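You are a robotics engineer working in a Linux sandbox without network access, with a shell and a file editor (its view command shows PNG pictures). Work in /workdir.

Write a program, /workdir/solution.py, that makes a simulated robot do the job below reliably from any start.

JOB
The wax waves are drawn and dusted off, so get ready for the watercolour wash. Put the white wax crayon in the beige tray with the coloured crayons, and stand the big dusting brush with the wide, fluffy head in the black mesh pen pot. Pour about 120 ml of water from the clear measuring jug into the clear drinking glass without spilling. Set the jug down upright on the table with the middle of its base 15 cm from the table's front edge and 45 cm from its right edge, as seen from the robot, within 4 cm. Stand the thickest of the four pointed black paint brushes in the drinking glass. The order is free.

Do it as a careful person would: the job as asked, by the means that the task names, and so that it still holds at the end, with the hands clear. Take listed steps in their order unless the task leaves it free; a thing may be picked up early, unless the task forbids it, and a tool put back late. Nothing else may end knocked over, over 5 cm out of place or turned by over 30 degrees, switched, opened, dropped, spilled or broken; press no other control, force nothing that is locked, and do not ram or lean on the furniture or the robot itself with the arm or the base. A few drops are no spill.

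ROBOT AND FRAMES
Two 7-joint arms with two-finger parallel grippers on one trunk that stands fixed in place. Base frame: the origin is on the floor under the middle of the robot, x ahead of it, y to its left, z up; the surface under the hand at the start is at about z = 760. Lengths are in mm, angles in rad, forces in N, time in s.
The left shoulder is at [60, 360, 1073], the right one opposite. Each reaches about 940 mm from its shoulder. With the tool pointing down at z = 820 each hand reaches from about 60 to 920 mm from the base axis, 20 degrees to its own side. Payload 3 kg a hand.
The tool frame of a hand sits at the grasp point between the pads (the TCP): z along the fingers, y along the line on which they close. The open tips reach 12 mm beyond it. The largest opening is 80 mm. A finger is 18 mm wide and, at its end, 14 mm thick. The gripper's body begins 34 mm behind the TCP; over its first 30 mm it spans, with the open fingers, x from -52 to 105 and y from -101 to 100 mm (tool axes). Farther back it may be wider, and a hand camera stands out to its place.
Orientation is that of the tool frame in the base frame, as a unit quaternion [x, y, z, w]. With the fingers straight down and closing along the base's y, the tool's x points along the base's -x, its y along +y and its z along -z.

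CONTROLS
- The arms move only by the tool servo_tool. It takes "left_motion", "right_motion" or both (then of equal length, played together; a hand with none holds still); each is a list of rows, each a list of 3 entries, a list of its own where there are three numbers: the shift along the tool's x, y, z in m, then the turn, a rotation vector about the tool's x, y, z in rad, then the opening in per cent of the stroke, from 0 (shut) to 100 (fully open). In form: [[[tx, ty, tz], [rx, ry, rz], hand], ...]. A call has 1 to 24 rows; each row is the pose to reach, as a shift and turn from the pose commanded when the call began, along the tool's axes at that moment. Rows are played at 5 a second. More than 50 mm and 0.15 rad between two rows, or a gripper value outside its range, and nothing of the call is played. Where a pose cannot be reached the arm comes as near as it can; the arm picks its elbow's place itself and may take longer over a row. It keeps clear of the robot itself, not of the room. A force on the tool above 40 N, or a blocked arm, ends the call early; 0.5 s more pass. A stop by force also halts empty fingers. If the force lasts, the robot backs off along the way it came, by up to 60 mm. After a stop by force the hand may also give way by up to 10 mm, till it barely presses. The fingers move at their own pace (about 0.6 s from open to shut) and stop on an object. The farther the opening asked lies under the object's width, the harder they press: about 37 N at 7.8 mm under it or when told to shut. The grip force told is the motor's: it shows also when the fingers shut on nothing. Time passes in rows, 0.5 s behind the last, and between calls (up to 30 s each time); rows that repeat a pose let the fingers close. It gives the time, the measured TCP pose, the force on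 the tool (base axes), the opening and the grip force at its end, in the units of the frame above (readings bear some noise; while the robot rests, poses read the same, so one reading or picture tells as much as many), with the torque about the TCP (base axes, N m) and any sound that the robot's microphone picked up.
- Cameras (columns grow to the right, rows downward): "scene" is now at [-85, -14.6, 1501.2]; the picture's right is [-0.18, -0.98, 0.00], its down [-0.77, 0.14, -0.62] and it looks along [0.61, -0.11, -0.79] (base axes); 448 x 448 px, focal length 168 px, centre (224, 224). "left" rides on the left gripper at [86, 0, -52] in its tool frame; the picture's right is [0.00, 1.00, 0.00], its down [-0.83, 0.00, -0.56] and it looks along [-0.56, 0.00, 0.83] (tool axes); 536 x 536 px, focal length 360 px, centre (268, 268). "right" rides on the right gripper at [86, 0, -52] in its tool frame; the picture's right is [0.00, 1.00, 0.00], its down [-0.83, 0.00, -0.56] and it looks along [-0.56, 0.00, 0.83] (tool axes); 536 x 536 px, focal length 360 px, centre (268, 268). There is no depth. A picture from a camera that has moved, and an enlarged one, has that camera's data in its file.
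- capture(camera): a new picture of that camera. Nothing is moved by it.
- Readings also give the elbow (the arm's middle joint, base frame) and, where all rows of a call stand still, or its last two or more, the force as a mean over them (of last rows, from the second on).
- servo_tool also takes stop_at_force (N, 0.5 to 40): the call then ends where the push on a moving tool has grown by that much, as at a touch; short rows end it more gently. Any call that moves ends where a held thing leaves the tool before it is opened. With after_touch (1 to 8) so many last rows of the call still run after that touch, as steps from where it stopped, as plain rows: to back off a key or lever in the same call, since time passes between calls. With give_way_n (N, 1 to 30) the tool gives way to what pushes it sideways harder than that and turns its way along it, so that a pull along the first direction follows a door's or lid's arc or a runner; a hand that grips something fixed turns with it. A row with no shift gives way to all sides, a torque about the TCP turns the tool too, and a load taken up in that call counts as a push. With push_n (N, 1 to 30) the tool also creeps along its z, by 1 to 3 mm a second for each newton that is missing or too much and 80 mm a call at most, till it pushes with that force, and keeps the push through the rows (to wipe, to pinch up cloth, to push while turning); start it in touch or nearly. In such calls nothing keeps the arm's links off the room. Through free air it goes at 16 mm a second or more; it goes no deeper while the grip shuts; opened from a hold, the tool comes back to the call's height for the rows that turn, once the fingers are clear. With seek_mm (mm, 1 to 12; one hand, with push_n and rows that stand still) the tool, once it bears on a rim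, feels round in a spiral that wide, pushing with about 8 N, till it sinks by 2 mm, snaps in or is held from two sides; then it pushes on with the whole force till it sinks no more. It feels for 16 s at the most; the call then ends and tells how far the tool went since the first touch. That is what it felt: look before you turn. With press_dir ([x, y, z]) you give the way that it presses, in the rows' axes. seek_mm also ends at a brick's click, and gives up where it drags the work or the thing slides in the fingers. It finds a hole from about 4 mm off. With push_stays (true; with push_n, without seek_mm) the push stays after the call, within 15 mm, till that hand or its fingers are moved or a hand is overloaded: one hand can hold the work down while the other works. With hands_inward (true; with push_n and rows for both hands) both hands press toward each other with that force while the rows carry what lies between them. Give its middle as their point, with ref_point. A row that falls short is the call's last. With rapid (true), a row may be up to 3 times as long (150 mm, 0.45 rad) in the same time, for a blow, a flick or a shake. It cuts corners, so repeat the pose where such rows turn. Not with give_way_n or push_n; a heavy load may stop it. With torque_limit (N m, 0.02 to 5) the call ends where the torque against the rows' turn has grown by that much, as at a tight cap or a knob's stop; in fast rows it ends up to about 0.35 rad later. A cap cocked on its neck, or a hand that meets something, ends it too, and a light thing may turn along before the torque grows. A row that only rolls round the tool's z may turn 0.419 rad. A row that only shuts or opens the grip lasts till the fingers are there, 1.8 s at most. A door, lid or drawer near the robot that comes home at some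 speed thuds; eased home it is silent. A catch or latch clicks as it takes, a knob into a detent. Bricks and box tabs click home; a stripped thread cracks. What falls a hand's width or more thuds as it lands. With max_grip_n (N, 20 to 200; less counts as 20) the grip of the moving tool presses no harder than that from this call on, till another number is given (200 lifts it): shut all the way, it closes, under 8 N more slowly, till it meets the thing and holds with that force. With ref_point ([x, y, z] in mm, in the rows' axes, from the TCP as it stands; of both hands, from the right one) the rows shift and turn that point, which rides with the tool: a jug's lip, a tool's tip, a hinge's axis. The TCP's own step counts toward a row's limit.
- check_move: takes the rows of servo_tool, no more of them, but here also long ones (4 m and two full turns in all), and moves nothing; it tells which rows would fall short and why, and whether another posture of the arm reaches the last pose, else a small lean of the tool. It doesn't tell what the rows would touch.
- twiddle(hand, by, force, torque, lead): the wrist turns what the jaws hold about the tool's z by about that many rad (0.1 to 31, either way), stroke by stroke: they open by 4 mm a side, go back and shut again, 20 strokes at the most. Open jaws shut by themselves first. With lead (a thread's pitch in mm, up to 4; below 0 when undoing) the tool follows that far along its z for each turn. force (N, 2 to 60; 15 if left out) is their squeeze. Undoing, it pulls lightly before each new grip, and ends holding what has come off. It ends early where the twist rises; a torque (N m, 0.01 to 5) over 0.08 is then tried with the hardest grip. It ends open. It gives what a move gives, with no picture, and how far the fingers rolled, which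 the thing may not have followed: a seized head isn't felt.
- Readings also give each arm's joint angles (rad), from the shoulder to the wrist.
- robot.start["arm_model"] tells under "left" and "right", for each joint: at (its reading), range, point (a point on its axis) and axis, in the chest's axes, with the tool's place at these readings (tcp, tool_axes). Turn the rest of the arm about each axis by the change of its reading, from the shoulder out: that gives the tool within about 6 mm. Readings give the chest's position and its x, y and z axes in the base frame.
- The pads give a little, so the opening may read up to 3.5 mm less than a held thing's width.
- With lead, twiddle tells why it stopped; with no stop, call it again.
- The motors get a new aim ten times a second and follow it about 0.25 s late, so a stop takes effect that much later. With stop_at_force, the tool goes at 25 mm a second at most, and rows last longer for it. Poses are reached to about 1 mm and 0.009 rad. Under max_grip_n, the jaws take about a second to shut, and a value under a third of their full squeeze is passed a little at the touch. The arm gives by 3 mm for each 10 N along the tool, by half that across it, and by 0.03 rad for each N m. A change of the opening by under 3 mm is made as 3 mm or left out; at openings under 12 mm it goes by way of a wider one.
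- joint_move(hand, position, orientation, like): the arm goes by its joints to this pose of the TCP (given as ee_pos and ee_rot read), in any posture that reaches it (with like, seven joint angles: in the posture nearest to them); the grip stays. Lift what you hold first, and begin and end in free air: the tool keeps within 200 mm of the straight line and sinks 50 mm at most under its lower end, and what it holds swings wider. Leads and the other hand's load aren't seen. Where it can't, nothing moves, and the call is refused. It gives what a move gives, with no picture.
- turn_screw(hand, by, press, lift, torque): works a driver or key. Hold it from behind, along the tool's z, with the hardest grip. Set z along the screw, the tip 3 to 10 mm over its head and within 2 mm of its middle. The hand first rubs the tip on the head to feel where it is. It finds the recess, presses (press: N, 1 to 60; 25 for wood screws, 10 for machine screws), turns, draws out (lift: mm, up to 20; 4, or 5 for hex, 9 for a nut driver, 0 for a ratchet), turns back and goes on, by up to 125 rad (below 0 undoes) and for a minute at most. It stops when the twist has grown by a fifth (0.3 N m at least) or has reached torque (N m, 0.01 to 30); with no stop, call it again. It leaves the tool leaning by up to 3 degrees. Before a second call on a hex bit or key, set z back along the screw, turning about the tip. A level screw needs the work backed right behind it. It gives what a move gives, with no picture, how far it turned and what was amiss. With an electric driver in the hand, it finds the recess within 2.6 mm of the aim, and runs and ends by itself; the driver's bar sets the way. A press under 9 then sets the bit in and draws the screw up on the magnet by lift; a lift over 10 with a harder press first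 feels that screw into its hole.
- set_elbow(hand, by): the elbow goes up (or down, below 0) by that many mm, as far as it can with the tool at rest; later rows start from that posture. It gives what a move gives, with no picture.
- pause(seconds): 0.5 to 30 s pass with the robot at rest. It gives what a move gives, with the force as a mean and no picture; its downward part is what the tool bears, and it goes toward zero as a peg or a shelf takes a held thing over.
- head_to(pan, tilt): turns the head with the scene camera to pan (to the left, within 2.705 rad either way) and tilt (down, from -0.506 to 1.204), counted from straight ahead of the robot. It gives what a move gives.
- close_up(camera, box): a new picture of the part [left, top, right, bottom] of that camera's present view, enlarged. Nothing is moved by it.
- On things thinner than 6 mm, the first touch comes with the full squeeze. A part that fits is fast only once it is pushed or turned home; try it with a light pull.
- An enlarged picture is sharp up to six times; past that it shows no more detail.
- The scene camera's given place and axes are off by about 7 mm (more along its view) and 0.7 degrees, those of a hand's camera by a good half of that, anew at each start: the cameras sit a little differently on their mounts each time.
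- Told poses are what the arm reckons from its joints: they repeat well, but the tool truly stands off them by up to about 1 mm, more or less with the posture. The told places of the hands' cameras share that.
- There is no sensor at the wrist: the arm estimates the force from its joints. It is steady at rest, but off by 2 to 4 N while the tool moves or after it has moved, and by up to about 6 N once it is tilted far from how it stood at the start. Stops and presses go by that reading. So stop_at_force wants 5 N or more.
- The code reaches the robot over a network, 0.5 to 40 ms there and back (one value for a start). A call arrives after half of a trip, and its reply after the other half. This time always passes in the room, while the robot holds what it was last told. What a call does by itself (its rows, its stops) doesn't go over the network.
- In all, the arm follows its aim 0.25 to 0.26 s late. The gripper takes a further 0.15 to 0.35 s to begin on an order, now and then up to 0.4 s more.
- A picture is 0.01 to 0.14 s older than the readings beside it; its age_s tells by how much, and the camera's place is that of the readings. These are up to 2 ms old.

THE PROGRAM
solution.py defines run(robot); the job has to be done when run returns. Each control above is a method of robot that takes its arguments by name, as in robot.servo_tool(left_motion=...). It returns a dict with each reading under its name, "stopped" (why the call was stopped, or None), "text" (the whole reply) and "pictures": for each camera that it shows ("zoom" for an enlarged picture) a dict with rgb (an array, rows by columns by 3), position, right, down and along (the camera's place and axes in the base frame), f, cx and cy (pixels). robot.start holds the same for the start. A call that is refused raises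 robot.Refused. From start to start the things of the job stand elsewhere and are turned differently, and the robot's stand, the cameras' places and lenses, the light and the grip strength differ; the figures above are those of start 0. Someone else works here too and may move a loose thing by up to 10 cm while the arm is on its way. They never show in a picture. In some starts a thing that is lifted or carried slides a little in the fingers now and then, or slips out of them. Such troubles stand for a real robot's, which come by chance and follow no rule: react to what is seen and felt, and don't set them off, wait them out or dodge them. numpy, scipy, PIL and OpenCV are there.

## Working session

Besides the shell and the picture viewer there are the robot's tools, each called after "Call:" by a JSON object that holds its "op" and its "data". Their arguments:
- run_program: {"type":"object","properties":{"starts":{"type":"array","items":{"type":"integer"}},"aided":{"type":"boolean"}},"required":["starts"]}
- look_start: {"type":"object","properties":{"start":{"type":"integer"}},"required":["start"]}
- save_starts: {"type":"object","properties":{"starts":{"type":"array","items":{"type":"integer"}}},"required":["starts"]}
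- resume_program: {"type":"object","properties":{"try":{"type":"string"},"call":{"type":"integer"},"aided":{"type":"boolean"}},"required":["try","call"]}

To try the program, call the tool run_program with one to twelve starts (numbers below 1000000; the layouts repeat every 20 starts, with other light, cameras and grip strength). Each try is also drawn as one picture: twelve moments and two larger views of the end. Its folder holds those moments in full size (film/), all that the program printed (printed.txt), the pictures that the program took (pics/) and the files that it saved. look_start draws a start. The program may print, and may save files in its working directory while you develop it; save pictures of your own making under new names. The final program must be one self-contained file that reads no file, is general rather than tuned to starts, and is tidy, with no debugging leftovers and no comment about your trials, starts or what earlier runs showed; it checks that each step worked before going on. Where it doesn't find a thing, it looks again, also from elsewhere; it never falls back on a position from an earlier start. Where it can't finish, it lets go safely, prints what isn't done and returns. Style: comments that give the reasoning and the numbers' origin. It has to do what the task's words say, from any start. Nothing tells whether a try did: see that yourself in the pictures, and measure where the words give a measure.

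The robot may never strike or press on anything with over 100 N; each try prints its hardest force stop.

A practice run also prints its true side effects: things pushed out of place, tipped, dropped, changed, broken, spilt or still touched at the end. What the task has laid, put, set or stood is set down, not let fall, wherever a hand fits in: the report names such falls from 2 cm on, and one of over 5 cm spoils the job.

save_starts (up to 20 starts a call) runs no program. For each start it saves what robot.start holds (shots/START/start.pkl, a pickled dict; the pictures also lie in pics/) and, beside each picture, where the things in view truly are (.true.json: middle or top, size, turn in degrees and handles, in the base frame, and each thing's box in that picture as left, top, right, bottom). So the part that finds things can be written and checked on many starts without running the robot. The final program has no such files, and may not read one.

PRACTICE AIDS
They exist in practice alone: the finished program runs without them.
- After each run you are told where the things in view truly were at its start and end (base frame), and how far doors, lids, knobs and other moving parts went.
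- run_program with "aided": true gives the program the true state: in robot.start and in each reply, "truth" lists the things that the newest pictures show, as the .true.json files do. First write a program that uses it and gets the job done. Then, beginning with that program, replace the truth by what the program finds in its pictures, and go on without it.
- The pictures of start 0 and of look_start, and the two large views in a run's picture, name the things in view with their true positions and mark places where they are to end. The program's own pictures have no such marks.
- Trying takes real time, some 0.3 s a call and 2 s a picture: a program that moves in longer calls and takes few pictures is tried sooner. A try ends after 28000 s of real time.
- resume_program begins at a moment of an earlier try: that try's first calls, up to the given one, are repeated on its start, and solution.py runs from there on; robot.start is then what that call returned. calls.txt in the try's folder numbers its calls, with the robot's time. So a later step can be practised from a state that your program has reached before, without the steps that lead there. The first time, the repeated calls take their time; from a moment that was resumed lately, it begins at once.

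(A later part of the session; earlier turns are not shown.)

```bash
cd /workdir; cat src/g_bench.py; cat dev/debug.py
```

```text
# ------------------------------------------------------------------ moving and looking about

TRAVEL_HEIGHT = 115.0  # hands and loads cross the table above the glass and the pot, wherever they are
LOW_CARRY = 30.0       # the jug keeps just over the flat clutter where it can, since a long fall would upset it
HOVER = 80.0           # the height of the last look before a hand goes down
BEARINGS = np.arange(0, 360, 15) * DEG
WITHIN_REACH = (200, -650), (960, 620)  # the least and the most x and y at which things are searched for

# Places of the hand cameras that cover the table's reachable part, each turned another
# way so that the errors of their mounts show: hand, camera position, bearing, elevation.
SURVEY = [("left", (470, 330, 1220), 180, 90), ("right", (470, -130, 1220), 180, 90),
          ("right", (450, -350, 1220), 140, 90), ("right", (435, -355, 1150), 100, 56),
          ("left", (490, 80, 1220), 215, 90), ("left", (470, 315, 1150), 90, 56),
          ("left", (560, 130, 1130), 180, 62)]


class Bench:
    """The robot, what it knows of the table, and the ways to move over it and look at it."""

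    def __init__(self, robot):
        self.robot = robot
        readings = dict(robot.start)
        self.left, self.right = Hand(robot, "left", readings), Hand(robot, "right", readings)
        self.left.other, self.right.other = self.right, self.left
        # In the order of the search: what is hardest to mistake claims its place first.
        self.things = [make_tray(), make_pot(), make_jug(), make_glass(),
                       make_duster(), make_paint_brush(), make_crayon()]
        self.tray, self.pot, self.jug, self.glass, self.duster, self.brush, self.crayon = self.things
        self.corner = None
        self.overview = []

    def known(self, but=()):
        """The things that have been seen and are not in a hand."""
        return [thing for thing in self.things
                if thing.pose is not None and thing not in (*but, self.left.load, self.right.load)]

    def obstacles(self, but=()):
        head_post = balls_along([-110, 0, TABLE], [-110, 0, 1500], 90)
        return np.vstack([head_post] + [balls_at(thing.pose, thing.balls) for thing in self.known(but)])

    # ---- moving

    def reach_cost(self, hand, paths):
        """For paths of a few tool poses each: a cost that grows near the arm's limits, infinite past them."""
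        paths = np.asarray(paths)
        joints, margin = hand.arm.solve(paths.reshape(-1, 4, 4))
        palm = balls_at(paths.reshape(-1, 4, 4), PALM_BALLS)
        room = np.minimum(gap(np.concatenate([hand.arm.forearm_balls(joints), palm], 1), hand.other.body()),
                          gap(palm, hand.arm.pedestal))
        margin, room = (values.reshape(len(paths), -1).min(1) for values in (margin, room))
        last_joint = joints[:, 6].reshape(len(paths), -1)
        wraps = np.abs(np.diff(last_joint, axis=1)).max(1, initial=0) > 2.5  # it would have to pass its stop
        cost = 4 * ramp(margin, 0.5, 0) ** 2 + 2 * ramp(room, 90, 25)
        return np.where((margin < 0.04) | (room < 25) | wraps, np.inf, cost)

    def room_cost(self, paths, balls, but=(), wanted=25.0):
        """The same for the room between the things on the table and balls that ride on the paths."""
        room = gap(balls_at(np.asarray(paths), balls), self.obstacles(but)).min(1)
        return np.where(room < 3, np.inf, 5 * ramp(room, wanted, 0) ** 2)

    def route(self, hand, goal, height):
        """Rows up to a height, across and down; and the poses of the way across."""
        start, shape, arm = hand.pose(), hand.shape(), hand.arm
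        (swing_a, yaw_a), (swing_b, yaw_b) = swing_and_yaw(start), swing_and_yaw(goal)
        last_joint_turn = arm.solve(goal[None])[0][0, 6] - hand.joints()[6]  # it cannot go all round
        yaw_b = nearest_turn(yaw_b, yaw_a + arm.bearing(goal) - arm.bearing(start) + arm.side * last_joint_turn)
        pivot = np.zeros(3) if hand.load is None else place(hand.held)  # a load turns on the spot
        a, b = (place(raised(pose, max(0, height - lowest(balls_at(pose, shape)))) @ frame(pivot))
                for pose in (start, goal))
        # A row may be 50 mm and 0.15 rad. A load goes slowly enough for water not to slosh.
        climb, step, spin = (36.0, 36.0, 0.12) if hand.load is None else (9.0, 20.0, 0.08)
        count = max(np.linalg.norm(b - a) / step, (np.linalg.norm(swing_b - swing_a) + abs(yaw_b - yaw_a)) / spin)
        over = [frame(a + (b - a) * share) @ turn(swing_a + (swing_b - swing_a) * share)
                @ turn((yaw_a + (yaw_b - yaw_a) * share) * Z) @ DOWN @ frame(-pivot)
                for share in (0, *eased(count))]
        over = [raised(pose, max(0, height - lowest(balls_at(pose, shape)))) for pose in over]
        return straight(start, over[0], climb) + over[1:] + straight(over[-1], goal, climb), np.array(over)

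    def wide_of_cups(self, way):
        """Whether balls on a low way would at most nudge a cup that someone has moved by the full 100 mm."""
        room = gap(way, self.obstacles([thing for thing in self.known() if thing.height() < 60]))
        return room.min() > min(70, room[0] - 6, room[-1] - 6)  # the way's ends are as near as they are

    def try_go(self, hand, goal, then=()):
        """Travel to a pose if there is a clear way, and the arm can go on from there. Tells whether it did."""
        distance, angle = apart(hand.pose(), goal)
        crossings = [(TRAVEL_HEIGHT + more, 20) for more in (0, 55, 110, 190)]  # heights, each with its clearance
        if hand.load is self.jug:
            crossings.insert(0, (LOW_CARRY, 10))
        if distance < 40 and angle < 15 * DEG:  # a small correction needs no climb
            crossings.insert(0, (0, 5))
        for height, clearance in crossings:
            rows, over = self.route(hand, goal, height)
            across, whole_way = balls_at(over, hand.shape()), balls_at(np.array(rows), hand.shape())
            to_things, to_arm = gap(whole_way, self.obstacles()), gap(whole_way, hand.other.body())
            # Up and down it may be tight, but hardly tighter than where the hand is now.
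            if (gap(across, self.obstacles()).min() > clearance and (height != LOW_CARRY or self.wide_of_cups(across))
                    and to_things.min() > min(3, to_things[0] - 6) and to_arm.min() > min(20, to_arm[0] - 2)
                    and hand.can_follow(rows, then)):
                hand.follow(rows)
                return True
        return False

    def go_to_best(self, hand, costs, paths):
        """Go to the start of the cheapest path that the arm can follow; its index, or None."""
        for index in np.argsort(costs)[:8]:
            if np.isfinite(costs[index]) and self.try_go(hand, paths[index][0], paths[index][1:]):
                return index
        return None

    def park(self, hand):
        """Go high up on its own side, elbow straight up as the planning takes it to be. Tells whether it moved."""
        home = frame([400, 560 * SIDE[hand.name], 1150]) @ turn(np.pi * Z) @ DOWN
        away = apart(hand.pose(), home)[0] > 20
        if away and not self.try_go(hand, home):
            hand.move(raised(hand.pose(), max(0, 270 - lowest(balls_at(hand.pose(), hand.shape())))))
        posture = hand.arm.solve(home[None])[0][0]
        if np.abs(hand.joints() - posture).max() > 0.4:
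            hand.readings.update(self.robot.joint_move(
                hand=hand.name, position=place(home).tolist(),
                orientation=Rotation.from_matrix(home[:3, :3]).as_quat().tolist(), like=posture.tolist()))
        return away

    def aim(self, hand, target, distances, elevations, dislike=lambda bearing: 0.0, also_see=(), keep_from=()):
        """Point a hand's camera at a target, from the first distance and elevation if it can.

        It keeps a free line of sight to the target and the points also_see, and stays away
        from where the other hand will be at the poses keep_from. Tells whether it got there.
        """
        options = list(itertools.product(distances, BEARINGS, np.array(elevations) * DEG))
        poses = np.array([looking_at(target, *option) for option in options])
        other = hand.other
        later = np.array([other.pose(), *keep_from])
        limbs = np.vstack([other.body(), *other.arm.forearm_balls(other.arm.solve(later)[0]),
                           *balls_at(later, PALM_BALLS)])
        balls = balls_at(poses, hand.shape())
        own = np.concatenate([balls, hand.arm.forearm_balls(hand.arm.solve(poses)[0])], 1)
        room = gap(own, np.vstack([limbs, *balls_at(later, other.shape()), self.obstacles()]))
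        no_screen = [thing for thing in self.known() if thing.height() < 60 or thing.distance(target) < 60]
        screens = np.vstack([limbs, hand.arm.pedestal, self.obstacles(no_screen)])
        hidden = 0
        for point in (target, *also_see):
            sight = np.linspace(place(poses @ CAMERA), point, 24, axis=1)
            hidden = hidden + ramp(gap(np.pad(sight, ((0, 0), (0, 0), (0, 1))), screens), 30, -25)
        costs = (self.reach_cost(hand, poses[:, None]) + 4 * hidden + 3 * ramp(room, 90, 35)
                 + np.where((room < 35) | (lowest(balls) < TRAVEL_HEIGHT), np.inf, 0)
                 + [dislike(bearing) + abs(distance - distances[0]) / 120 + abs(elevation / DEG - elevations[0]) / 15
                    for distance, bearing, elevation in options]
                 + [0.15 * apart(hand.pose(), pose)[1] for pose in poses])
        hand.set_opening(80)  # open fingers hide least
        return self.go_to_best(hand, costs, poses[:, None]) is not None

    # ---- looking

    def survey(self):
        """Look over the whole table. Each later survey looks from a little elsewhere."""
        hands, views, offset = {"left": self.left, "right": self.right}, [], 0
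        if self.overview:
            offset = np.random.default_rng().uniform(-30, 30, 3)
            for hand in hands.values():
                self.park(hand)
        for name, position, bearing, elevation in SURVEY:
            hands[name].set_opening(80)
            if self.try_go(hands[name], looking_at(np.array(position) + offset, 0, bearing * DEG, elevation * DEG)):
                views.append(hands[name].look())
        if len(views) < 3:
            raise Trouble("the cameras could not be brought over the table")
        self.overview = views
        if self.corner is None:
            calibrate([self.left.mount, self.right.mount], views, find_corner(views)[0])
            corner, match = find_corner(views)
            self.corner = corner if match > 0.5 else None

    def search_table(self, thing):
        """Find a thing in the last survey; a doubtful match gets a closer look."""
        low, last_seen = WITHIN_REACH[0] if self.corner is None else place(self.corner)[:2], thing.pose
        thing.pose, match = search(thing, self.overview, low, WITHIN_REACH[1], self.neighbours(thing))
        if match >= thing.least_score or self.look_for(thing):
            return True
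        thing.pose = last_seen
        return False

    def neighbours(self, thing):
        """The things in whose place this one cannot be."""
        homes = {self.crayon: self.tray, self.duster: self.pot, self.brush: self.glass}
        return [other for other in self.known([thing, homes.get(thing)])
                if homes.get(other) is not thing and not (thing.fallen or other.fallen)]

    def spot(self, thing, views):
        """Find a thing again where it was, or as far away as it may have got."""
        same, same_match = settle(thing, views, thing.pose)
        around, leeway = place(thing.pose)[:2], thing.leeway()
        best, best_match = search(thing, views, around - leeway, around + leeway, self.neighbours(thing))
        # The farther it would have been moved, the more clearly the new place has to win.
        if best_match >= thing.least_score and best_match > same_match * (1.03 + thing.distance(place(best)) / 800):
            thing.pose = best
        elif same_match >= thing.least_score:
            thing.pose = same
        else:
            return False
        return True

    def has_moved(self, thing, view):
        before = place(thing.pose)
        return self.spot(thing, [view]) and thing.distance(before) > 14  # more than a view from the side errs

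    @staticmethod
    def confirm(thing, view, parts):
        """Whether these parts of a thing still show at its place, which is then refined."""
        if len(parts) < 4:  # a bare handle looks the same all along
            return False
        pose, match = settle(replace(thing, parts=parts), [view], thing.pose)
        if match >= thing.least_score:
            thing.pose = pose
        return match >= thing.least_score

    def hand_near(self, point):
        """The hand on that side of the table, with the other one out of its way."""
        hand = self.left if point[1] > -20 else self.right
        self.park(hand.other)
        return hand

    def look_for(self, thing, hand=None):
        """Look down at a thing's last place; if that shows nothing, look from one side, then from another."""
        target, views = place(thing.pose) * [1, 1, 0] + Z * (TABLE + 40), []
        hand = hand or self.hand_near(target)
        for distances, elevations in (((320, 380, 460), (85, 70, 55, 42)), ((320, 380, 460), (55, 42)),
                                      ((460, 380), (70, 55))):
            earlier = np.array([azimuth(place(view.told) - target) for view in views])
            if self.aim(hand, target, distances, elevations, lambda bearing: np.cos(bearing - earlier).sum()):
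                views.append(hand.look(target, thing.leeway() + 70))
                if self.spot(thing, views[-1:]) or (len(views) > 1 and self.spot(thing, views)):
                    return True
        return False

    def find(self, thing, needed=True):
        """Find a thing with empty hands: near its last place, or else anywhere on the table."""
        if not self.look_for(thing):
            self.survey()
            if not self.search_table(thing) and needed:
                raise Lost(f"the {thing.name} is nowhere to be seen")

    def bare_share(self, points):
        """How much of these places on the table the last survey shows to be bare."""
        on_table = points * [1, 1, 0] + Z * TABLE
        return float(part_score(Part("bare", on_table), self.overview, np.eye(4)[None], 2.0)[0])


# ---- DEV ONLY
import pickle as _pk, time as _tm, os as _os, traceback as _tb
_N=[0]; _T0=_tm.time(); _B=[]
def _log(*a):
    with open('log.txt','a') as f: print(f'[{_tm.time()-_T0:.0f}|{_B[0].left.readings["t"] if _B else 0:.0f}]',*a,file=f)
def _ps(p): return 'None' if p is None else f'({p[0,3]:.1f},{p[1,3]:.1f},{p[2,3]:.1f} y{azimuth(p[:3,0])/DEG:.0f} t{np.arccos(np.clip(abs(p[2,2]),0,1))/DEG:.0f})'
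def _wrap(owner,name,after):
    g=globals(); f=g[name] if owner is None else getattr(owner,name)
    def w(*a,**k):
        r=f(*a,**k)
        try: after(r,*a,**k)
        except Exception as e: _log('debug error',name,repr(e))
        return r
    g.__setitem__(name,w) if owner is None else setattr(owner,name,w)
def _look(v,hand,*a):
    v.n=_N[0]; _N[0]+=1
    _pk.dump(dict(rgb=v.rgb.clip(0,255).round().astype('u1'),told=v.told,mount=v.mount.copy(),f=v.f,centre=v.centre,clear_to=v.clear_to.astype('f2'),robot_balls=v.robot_balls,own=hand.pose(),own_held=hand.held,cam=hand.name,n=v.n,other=hand.other.pose(),held=hand.other.held,poses={t.name:t.pose for t in _B[0].things}),open(f'v{v.n:03d}.pkl','wb'))
_wrap(Hand,'look',_look)
_wrap(Bench,'__init__',lambda r,s,robot:_B.append(s))
_F=[]
_wrap(None,'fit',lambda r,parts,views,*a,**k:_F.append(r))
_wrap(Bench,'search_table',lambda r,s,t:_log('table',t.name,r,_ps(t.pose),np.sort([f[1] for f in _F[-8:]])[::-1][:3].round(2)))
_wrap(Bench,'survey',lambda r,s:_log('survey',len(s.overview),_ps(s.corner)))
_wrap(Bench,'spot',lambda r,s,t,vs:_log('spot',t.name,[v.n for v in vs],r,_ps(t.pose),f'same {_F[-9][1]:.2f} other',round(max([f[1] for f in _F[-8:] if apart(f[0],_F[-9][0])[0]>12]+[0]),2)))
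_G=[(0,0)]
_wrap(None,'best_fit',lambda r,*a,**k:_G.append(r))
_wrap(None,'fit_perch',lambda r,t,vs:_log('perch',t.name,[v.n for v in vs],round(_G[-1][1],2),_ps(t.pose)))
_wrap(Job,'measure_hold',lambda r,s,h,v,*a,**k:_log('hold',s.thing.name,v.n,r,f'{_G[-1][1]:.2f}',(rotation_of(h.held@inverse(h.held0))/DEG).round(1),place(h.held@inverse(h.held0)).round(1),_ps(h.pose()@h.held)))
def _take(r,s,h,g): tool,held=g.tool,g.held; h.held0=held; _log('took',s.thing.name,h.name,_ps(tool),'at',place(inverse(held)).round(0),'width',h.width,h.readings[h.name+'_finger_force'])
_wrap(Job,'take',_take)
_wrap(Bench,'go_to_best',lambda r,s,h,c,p:_log('best',h.name,r,None if r is None else (round(float(c[r]),1),int((c<c[r]).sum())),int(np.isfinite(c).sum()),_ps(h.pose()),h.joints().round(1)))
_wrap(Hand,'feel_toward',lambda r,h,g,*a:r and _log('felt',h.name,round(r,1),_ps(h.pose()),h.readings[h.name+'_ft_force']))
_wrap(Hand,'can_follow',lambda r,h,p,*a:r or _log('cannot',h.name,_ps(p[-1])))
_wrap(None,'changed_level',lambda r,g,b,v:_log('level',v.n,r,r and round(volume_at(g,r))))
_wrap(None,'calm_level',lambda r,g,v,x:_log('calm',x,r))
_wrap(BrushJob,'seen_standing',lambda r,s,v:_log('standing',[w.n for w in v],r,round(max(f[1] for f in _F[-6:]),2),_ps(s.thing.pose)))
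_wrap(Trouble,'__init__',lambda r,s,m:_log('TROUBLE',m))
_wrap(CrayonJob,'measure_hold',lambda r,s,h,v,*a,**k:_log('hold crayon',_N[0]-1,(rotation_of(h.held@inverse(h.held0))/DEG).round(1),place(h.held@inverse(h.held0)).round(1)))
for _c in (StickJob,Job): _wrap(_c,'just_moved',lambda r,s,h:_log('just_moved',s.thing.name,_N[0]-1,r))
_wrap(Bench,'route',lambda r,s,h,g,z:h.load is s.jug and _log('route',z))
_cf=Bench.confirm
def _confirm(t,v,p):
    r=_cf(t,v,p); _log('confirm',t.name,v.n,r,len(p),round(_F[-1][1],2),_ps(t.pose)); return r
Bench.confirm=staticmethod(_confirm)
_run=run
def run(robot):
    try: _run(robot)
    except Exception as e: _log('CRASH',_tb.format_exc()); print('CRASH',repr(e))
    import resource; _log('end',resource.getrusage(0).ru_maxrss//1024,'MB',round(_tm.process_time()))
```

```bash
cd /workdir; sed -n 1,420p src/h_jobs.py
```

```text
# ------------------------------------------------------------------ carrying a thing somewhere

DRAW_BACK = frame(-55 * Z)  # takes the open fingers clear of what they held


@dataclass
class Grasp:
    tool: np.ndarray
    held: np.ndarray  # the thing's pose in the tool frame once the fingers are shut
    width: float      # of the thing, between the fingers
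    opening: float    # of the fingers on the way down
    cost: float


class Job:
    """What all four jobs share: pick a thing up, line it up under the other hand's camera, set it down.

    A job gives its grasps(), and deliveries(hand, held) as costs and paths, each a few
    tool poses that begin in free air.
    """
    release_margin = 34.0    # how much wider than the thing the fingers open to let go
    slide_axis = X           # along which, in its own frame, the thing may slide in the fingers
    slides = range(-45, 46, 3)
    depths = (-6, 0, 6)      # by which it may roll along the fingers
    wobble = (0.7, 2, 0.7)   # degrees by which the pads let it sit otherwise, about the tool's axes
    overtravel = 2.0         # how far under its reckoned seat to feel for the real one
    feel_under = 0.0         # how far under a low grasp to feel for the surface
    first_lift = 15.0        # no higher than needed to try the grip

    def __init__(self, bench, thing, home):
        self.bench, self.thing, self.home = bench, thing, home
        self.hands = (bench.left, bench.right)
        self.alarmed = False
        self.taken_at = self.taken_as = None  # the tool's pose, and the thing's in the tool, when the fingers shut

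    def path_costs(self, hand, held, paths, but=()):
        """The arm has to reach along the paths, and hand and load have to fit there."""
        bench = self.bench
        return (bench.reach_cost(hand, np.concatenate([paths, paths[:, -1:] @ DRAW_BACK], 1))
                + bench.room_cost(paths, hand_balls(50), (self.thing, *but))
                + bench.room_cost(paths, balls_at(held, self.thing.balls), (self.thing, self.home))
                + np.where(lowest(balls_at(paths, PALM_BALLS)).min(1) < 22, np.inf, 0))

    # ---- picking up

    def approach(self, deliveries):
        """Hover over the best grasp from which the thing can be delivered; the hand and the grasp's index."""
        bench, grasps = self.bench, self.grasps()
        tools, helds = np.array([grasp.tool for grasp in grasps]), np.array([grasp.held for grasp in grasps])
        paths = np.stack([raised(tools, HOVER), raised(tools, HOVER / 2), tools], 1)
        squared_up = gap(balls_at(tools @ helds, self.thing.balls), bench.obstacles([self.thing]))
        room = {opening: bench.room_cost(paths, hand_balls(opening, opening / 2, 6), [self.thing])  # as they shut, too
                for opening in {grasp.opening for grasp in grasps}}
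        costs = ([grasp.cost + room[grasp.opening][index] for index, grasp in enumerate(grasps)]
                 + np.where(lowest(balls_at(tools, PALM_BALLS)) < 22, np.inf, 0)  # clears flat clutter
                 + np.where(squared_up < min(5, squared_up[0] - 1), np.inf, 0))
        for hand in self.hands:
            bench.park(hand.other)
            here, total, onward = costs + bench.reach_cost(hand, paths[:, ::2]), np.full(len(costs), np.inf), {}
            for index in np.argsort(here):
                key = helds[index].round(2).tobytes()
                if np.isinf(here[index]) or here[index] > total.min() + 1.5:  # a few runners-up are enough
                    break
                if key not in onward:
                    onward[key] = deliveries(hand, helds[index])[0].min()
                total[index] = here[index] + onward[key]
            hand.set_opening(80)
            index = bench.go_to_best(hand, total, paths)
            if index is not None:
                return hand, index
        return None, None

    def look_before_grasp(self, hand):
        """See whether the thing, or a tall one by it, has been moved; returns those that are not to be seen."""
        bench, tip, missing, before = self.bench, place(hand.pose()), [], self.thing.pose
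        tall = [thing for thing in (bench.glass, bench.pot, bench.jug)
                if thing in bench.known() and thing.distance(tip) < 250]
        if tall and bench.aim(hand.other, np.mean([place(thing.pose) for thing in tall], 0) + 60 * Z, (420, 500),
                              (50, 35, 65), also_see=[place(thing.pose) + 90 * Z for thing in tall]):
            view = hand.other.look()
            missing = [thing for thing in tall if not bench.spot(thing, [view])]
        view = hand.look()
        if self.thing in tall:  # its own camera sees too little of it for a search, but is the more exact
            if self.thing.distance(place(before)) < 8:
                self.thing.pose = before  # from the side, streaks of light on the jug may pass for its handle
            seen = bench.confirm(self.thing, view, self.thing.parts)
        else:  # the far end of a brush may be out of the picture
            seen = (bench.spot(self.thing, [view])
                    or bench.confirm(self.thing, view, in_sight(self.thing.parts, view, self.thing.pose)))
        return [thing for thing in missing if thing is not self.thing] + [self.thing] * (not seen)

    def pick_up(self, deliveries):
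        """Returns the hand that holds the thing, or None if no grasp suits these deliveries."""
        sought = []
        for _ in range(6):
            hand, index = self.approach(deliveries)
            if hand is None:
                return None
            before = {thing: thing.pose for thing in self.bench.known()}
            missing = [thing for thing in self.look_before_grasp(hand) if thing not in sought]
            for thing in missing:
                self.bench.find(thing, needed=thing is self.thing)
                sought.append(thing)
            # Up to 8 mm is the error of the earlier look; after a larger shift another grasp may be better.
            if not missing and all(thing.shift(pose, thing.pose) < 8 for thing, pose in before.items()):
                self.take(hand, self.grasps()[index])
                return hand
        raise Trouble(f"the {self.thing.name} is not where it was seen")

    def just_moved(self, hand):
        """A last look before the fingers shut."""
        return self.bench.has_moved(self.thing, hand.other.look())

    def take(self, hand, grasp):
        """Feel down to the grasp, shut the fingers, and check by their opening that they have the thing."""
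        tool = grasp.tool

        def back_out(reason):
            hand.set_opening(grasp.opening)
            hand.move(raised(tool, HOVER), 12.0)
            raise Trouble(reason)

        hand.set_opening(grasp.opening)
        hand.move(raised(tool, HOVER))
        if hand.feel_toward(raised(tool, 8)) > 2:
            back_out(f"the hand met something on its way down to the {self.thing.name}")
        if hand.feel_toward(raised(tool, -self.feel_under if tip_height(tool) < 10 else 0), 1.5):
            hand.move(raised(hand.pose(), 1.0))  # the tips touched down; they must not drag as they shut
        self.alarmed = not self.alarmed and self.just_moved(hand)  # twice in a row, it would be the view's fault
        if self.alarmed:
            back_out(f"the {self.thing.name} has been moved")
        self.thing.fallen = True  # unless the fingers get it, they may have knocked it
        try:
            hand.set_opening(0)
        except Trouble as trouble:
            back_out(str(trouble))
        if not 0.75 * grasp.width - 3.5 < hand.opening() < grasp.width + 4:  # the pads give by up to 3.5 mm
            back_out(f"the fingers did not get the {self.thing.name}")
        hand.load, hand.held, hand.width = self.thing, grasp.held, hand.opening()
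        self.taken_at, self.taken_as, self.thing.fallen, self.thing.perch = hand.pose(), grasp.held, False, frame()
        hand.move(raised(hand.pose(), self.first_lift), 4.0)

    # ---- lining up and setting down

    def possible_holds(self, hand, held, turns, slides, depths=(0,)):
        """Poses of the load if it has turned or slid between the pads; and a weight for each."""
        options = np.array(list(itertools.product(turns, slides, depths)))
        poses = [frame(depth * Z) @ turn(angle * DEG * Y) @ held @ frame(slide * self.slide_axis)
                 for angle, slide, depth in options]
        return hand.pose() @ np.array(poses), 1 - 0.003 * np.abs(options).sum(1)

    def side_parts(self):
        """What shows of the thing from the side, where a steel ferrule mirrors the dark table."""
        return [part for part in self.thing.parts if part.kind != "white"]

    def measure_hold(self, hand, view, near=None):
        """Fit how the load sits in the fingers; more quickly near a known hold. Tells whether the view shows it.

        No fit starts from the last one's result, or their errors would add up.
        """
        parts = in_sight(self.side_parts(), view, hand.pose() @ hand.held)
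        if len(parts) < 2:
            return False
        if near is None:
            poses, weights = self.possible_holds(hand, self.taken_as, range(-30, 31), self.slides, self.depths)
        else:
            poses, weights = self.possible_holds(hand, near, range(-12, 13, 2), range(-12, 13, 4))
        pose, match = best_fit(parts, [view], poses, 6 if near is None else 1,
                               (2, 1.5, 2), np.array(self.wobble) * DEG, hand.pose(), weights)
        if match < 0.8 * self.thing.least_score:  # the background is busier than the table
            return False
        hand.held = inverse(hand.pose()) @ pose
        return True

    def toward_watcher(self, hand):
        """The bearing from the thing's home at which the other hand is most at ease."""
        return azimuth(hand.other.arm.points[0] + 350 * X - place(self.home.pose))

    def watch(self, hand, path, shun):
        """Aim the other hand's camera from the side at where the load goes; the point and reach to enlarge."""
        middle = carried(path[0] @ hand.held, self.thing.balls[:, :3]).mean(0)
        target = place(path[-1] @ hand.held) * [1, 1, 0] + Z * (TABLE + 130)  # half way up to the hand
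        side = azimuth(path[0][:3, 1])
        aimed = self.bench.aim(hand.other, target, (430, 520, 620), (30, 42),
                               lambda bearing: 3 * np.sin(bearing - side) ** 4 + shun(bearing),
                               [middle - 30 * Z], path)
        return (target, 210) if aimed else None

    def line_up(self, hand, deliveries, watch, home):
        """Hover at the start of a delivery, and correct till the load and its home are seen to match it.

        Returns the delivery's index, its path, and what the other hand's camera is to enlarge.
        """
        bench, index, window, poor_bearings = self.bench, None, None, []
        for _ in range(7):
            (costs, paths), chosen = deliveries(hand, hand.held), index
            effort = [0.3 * apart(hand.pose(), path[0])[1] + (k != chosen) for k, path in enumerate(paths)]
            index = bench.go_to_best(hand, costs + effort, paths)
            window = window if index == chosen else None
            if index is None:
                if not bench.park(hand.other):
                    raise Trouble(f"the arm finds no way to take the {self.thing.name} there")
                continue
            window = window or watch(hand, paths[index], lambda bearing: sum(
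                4 * ramp(np.cos(bearing - poor), 0.7, 1) for poor in poor_bearings))
            if window is None:
                continue
            view, held, home_pose = hand.other.look(*window), hand.held, home and home.pose
            home_seen, hold_seen = home is None or bench.spot(home, [view]), self.measure_hold(hand, view)
            if not home_seen and poor_bearings:
                hand.move(raised(hand.pose(), 100))
                bench.look_for(home, hand.other)
            if not home_seen or not (hold_seen or poor_bearings):
                poor_bearings.append(azimuth(place(view.told) - window[0]))
                window = None
                continue
            home_shift = home.shift(home_pose, home.pose) if home else 0.0
            if home_shift < 8 and self.thing.shift(held, hand.held) < 12:  # small enough to correct unseen
                path = deliveries(hand, hand.held)[1][index]
                hand.move(path[0], 10.0)
                return index, path, window
            window = window if home_shift < 25 else None
        raise Trouble(f"the {self.thing.name} could not be lined up")

    def set_down(self, hand, path, window=None):
        """Feel down along the path till the load bears on something, let go and draw the fingers back.

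        Given a window, the other hand's camera makes sure that the load's home is still under it.
        """
        way_back = [path[0]]

        def back_out(reason):
            for pose in way_back[::-1]:
                hand.move(pose, 8.0)
            raise Trouble(reason)

        for pose in (*path[1:-1], raised(path[-1], 10)):
            if hand.feel_toward(pose) > 5:
                back_out(f"the {self.thing.name} met something on its way down")
            way_back.append(pose)
        tips_free = tip_height(path[-1]) - 4  # they would drag on the table, or the tray's floor, as they open
        hand.feel_toward(raised(path[-1], -min(self.overtravel, tips_free)), 1.5)
        if window and self.bench.has_moved(self.home, hand.other.look(*window)):
            back_out(f"the {self.home.name} has been moved")
        self.release(hand)

    def release(self, hand):
        self.thing.pose, hand.load = hand.pose() @ hand.held, None
        hand.set_opening(min(80, hand.width + self.release_margin))
        hand.move(hand.pose() @ DRAW_BACK, 12.0)

    def bare_under(self, poses):
        """How much of the table is bare under the thing, at each of these poses."""
        outline = self.thing.balls[::1 + len(self.thing.balls) // 40, :3]
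        return np.array([self.bench.bare_share(points) for points in carried(poses, outline)])

    def site_costs(self, hand, poses):
        """Of resting places for the thing: on the bare table, with room to pick it up by the best grasp."""
        bench, thing = self.bench, self.thing
        bare = self.bare_under(poses)
        on_table = balls_at(poses, thing.balls)[..., 0].min(1) > place(bench.corner)[0] + 15
        tools = [poses[:, None] @ inverse(grasp.held) for grasp in self.grasps() if grasp.cost == 0]
        again = np.min([bench.reach_cost(hand, tool) + bench.room_cost(tool, hand_balls(80), [thing])
                        for tool in tools], 0)
        return (bench.room_cost(poses[:, None], thing.balls, [thing], 60) + 2 * np.minimum(again, 10)
                + np.where(on_table & (bare > 0.7), 10 * (1 - bare), np.inf))

    def free_places(self, hand, held):
        """Deliveries to free places, the nearer the better."""
        now = hand.pose() @ held if hand.load else self.thing.pose
        front = place(self.bench.corner)[0]
        poses = np.array([self.thing.resting(front + depth, now[1, 3] + aside, azimuth(now[:3, 0]) + yaw * DEG)
                          for depth in (70, 140, 210) for aside in range(-300, 301, 75) for yaw in range(0, 360, 60)])
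        paths = np.stack([raised(poses, TRAVEL_HEIGHT), poses], 1) @ inverse(held)
        far = np.linalg.norm(place(poses) - place(now), axis=1) / 300
        return self.path_costs(hand, held, paths) + self.site_costs(hand, poses) + far, paths

    def put_aside(self, hand):
        """Onto a free place, or else back where it was taken."""
        self.bench.park(hand.other)
        costs, paths = self.free_places(hand, hand.held)
        index = self.bench.go_to_best(hand, costs, paths)
        if index is None:
            if self.bench.try_go(hand, raised(self.taken_at, HOVER)):
                self.set_down(hand, [hand.pose(), self.taken_at])
                self.thing.fallen = True  # it may lie on something again
            raise Trouble(f"there is no free place for the {self.thing.name}")
        self.set_down(hand, paths[index])

    def let_go(self, hand):
        """The last resort: lower the load onto whatever is under it."""
        hand.feel_toward(self.thing.resting_under(hand.pose() @ hand.held) @ inverse(hand.held))
        self.thing.fallen = True
        self.release(hand)

    def in_hand(self):
        return next((hand for hand in self.hands if hand.load is self.thing), None)

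    def bring_within_reach(self):
        """Move a hemmed-in thing to a freer place, by whatever grasp fits. Tells whether there was one."""
        hand = self.pick_up(self.free_places)
        if hand is not None:
            self.put_aside(hand)
        return hand is not None

    def find_fallen(self):
        self.bench.find(self.thing)

    def holder(self):
        """The hand that has the thing, which is picked up if need be."""
        if self.thing.fallen:
            self.find_fallen()
        hand = self.in_hand() or self.pick_up(self.deliveries)
        if hand is None and self.bring_within_reach():
            hand = self.pick_up(self.deliveries)
        if hand is None:
            self.bench.find(self.thing)
            raise Trouble(f"no hand can get at the {self.thing.name}")
        return hand


class StickJob(Job):
    """Pinch a long thin thing off the table."""
    stations = ()     # places to grip along the stick, the best first
    surface = 0.0     # how far over the table it may lie
    best_pitch = 0.0  # degrees, of the hand along the stick
    pitches = (0, -15, 15, -25, 25, -35, 35, -45, 45)
    # Degrees off square to the stick, the opening, and the side to which the fingers keep in a tight spot.
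    ways_down = ((0, 50, 0), (-17, 50, 0), (17, 50, 0), (0, 28, 0), (0, 28, -1), (0, 28, 1))

    def grasps(self):
        """Pinches with the hand pitched along the stick; one set askew turns the stick as it shuts."""
        pose, found = self.thing.pose, []
        slope = -np.arcsin(pose[2, 0]) if abs(pose[2, 0]) > 0.5 else 0.0  # counts only where it stands in a cup
        along = turn(azimuth(pose[:3, 0]) * Z) @ turn(slope * Y)
        for station, pitch, flip in itertools.product(self.stations, self.pitches, (0, np.pi)):
            point, lift = carried(pose, X[None] * station)[0], carried(self.thing.perch, X[None] * station)[0, 2]
            square = frame(point) @ along @ turn(pitch * DEG * Y) @ turn(flip * Z) @ DOWN
            tips_clear = self.surface + max(0, lift - 2) + 1.2  # a little more than the arm errs
            square = square @ frame(-Z * max(2, tips_clear - tip_height(square)) / np.cos(pitch * DEG))
            fits = gap(balls_at(square, PALM_BALLS), balls_at(pose, self.thing.balls)) > 0
            cost = abs(station - self.stations[0]) / 20 + abs(pitch - self.best_pitch) / 25 if fits else np.inf
            radius = self.thing.radius(station)
            for skew, opening, side in self.ways_down:
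                aside = side * (opening / 2 - radius - 3.5) * Y  # one finger passes 3.5 mm from the stick
                found.append(Grasp(frame(point) @ turn(skew * DEG * Z) @ frame(-point) @ square @ frame(aside),
                                   inverse(square) @ pose, 2 * radius, opening,
                                   cost + abs(skew) / 15 + (50 - opening) / 25 + 1.5 * abs(side)))
        return found

    def side_views(self):
        """A picture from either side of the stick, which together tell its height and slope; or none."""
        middle, yaw = place(self.thing.pose), azimuth(self.thing.pose[:3, 0])
        hand = self.bench.hand_near(middle)
        views = [hand.look(middle, 160) for side in (1, -1) if self.bench.aim(
            hand, middle, (320, 380, 460), (65, 78, 52), lambda bearing: 3 * side * np.sin(bearing - yaw))]
        return views if len(views) == 2 and apart(views[0].told, views[1].told)[0] > 120 else []

    def find_fallen(self):
        """It may have come to lie aslant on something else."""
        self.bench.find(self.thing)
        views = self.side_views()
        if views:
            fit_perch(self.thing, views)

    def just_moved(self, hand):
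        """Moved lengthwise, a stick would still fill the fingers, and only a picture tells."""
        slides = np.arange(-110, 111, 2)
        scores = score(self.thing.parts, [hand.look()], np.array([self.thing.pose @ frame(s * X) for s in slides]), 1.5)
        return scores[np.abs(slides) < 15].max() < 0.85 * scores.max()


class CrayonJob(StickJob):
    """Lay the crayon flat in the tray, beside the coloured ones."""
    title = "put the white crayon in the tray"
    stations = (-2, -14, 10, -26, 22)
    ways_down = (*StickJob.ways_down, (-35, 50, 0), (35, 50, 0))
    surface, feel_under = 4.0, 11.0  # it lies on a mat with paper, or lower on the bare table
    release_margin = 12.0            # the fingers open inside the tray
    slides = np.linspace(-27, 27, 31)
    print_as_taken = None

    def watch(self, hand, path, shun):
        """The other hand's camera only has to see the tray."""
        corners = carried(self.home.pose, np.array([[-50, 0, 10], [50, 0, 10]]))
        aimed = self.bench.aim(hand.other, place(self.home.pose), (430, 520, 620), (45, 32, 60), shun, corners, path)
        return (place(self.home.pose), 210) if aimed else None

    @staticmethod
    def wrapper_print(view, poses):
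        """The print on the crayon's upper side, freed of light and shade, if it lay at each of these poses."""
        top = np.array([[x, y, 0] for y in np.linspace(-2.4, 2.4, 5) for x in range(-40, 32)])
        tones = np.log1p(sample(view.map("tone", 2), view.project(carried(poses, top) + 3.5 * Z)[0]))
        return unit(np.tanh(8 * (tones - cv2.blur(tones, (7, 1)))))

    def take(self, hand, grasp):
        super().take(hand, grasp)
        self.print_as_taken = self.wrapper_print(hand.look(), (hand.pose() @ hand.held)[None])[0]

    def measure_hold(self, hand, view, near=None):
        """The hand hides the crayon from the side, but its own camera sees whether the wrapper's print has moved."""
        poses, weights = self.possible_holds(hand, self.taken_as, range(-30, 31), self.slides)
        alike = self.wrapper_print(hand.look(), poses) @ self.print_as_taken * weights
        if alike.max() > 0.45:
            hand.held = inverse(hand.pose()) @ poses[alike.argmax()]
        return True  # another look would show the same, and the tray has 13 mm to spare

    def deliveries(self, hand, held):
        """Across the tray's empty half (83 x 97 mm), slantwise so that the 88 mm crayon has room."""
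        slants = [sign * slant for slant in (52, 128, 35, 145, 68, 112) for sign in (1, -1)]
        poses = np.array([self.home.pose @ frame([29, 0, 6.2]) @ turn(slant * DEG * Z) for slant in slants])
        paths = np.stack([raised(poses, HOVER), raised(poses, 30), poses], 1) @ inverse(held)
        return self.path_costs(hand, held, paths, [self.home]) + np.repeat([0, 1, 1], 4), paths

    def in_tray(self):
        ends = carried(inverse(self.home.pose) @ self.thing.pose, np.outer([-42, 42], X))
        return (np.abs(ends) < [73, 50, 20]).all()
```

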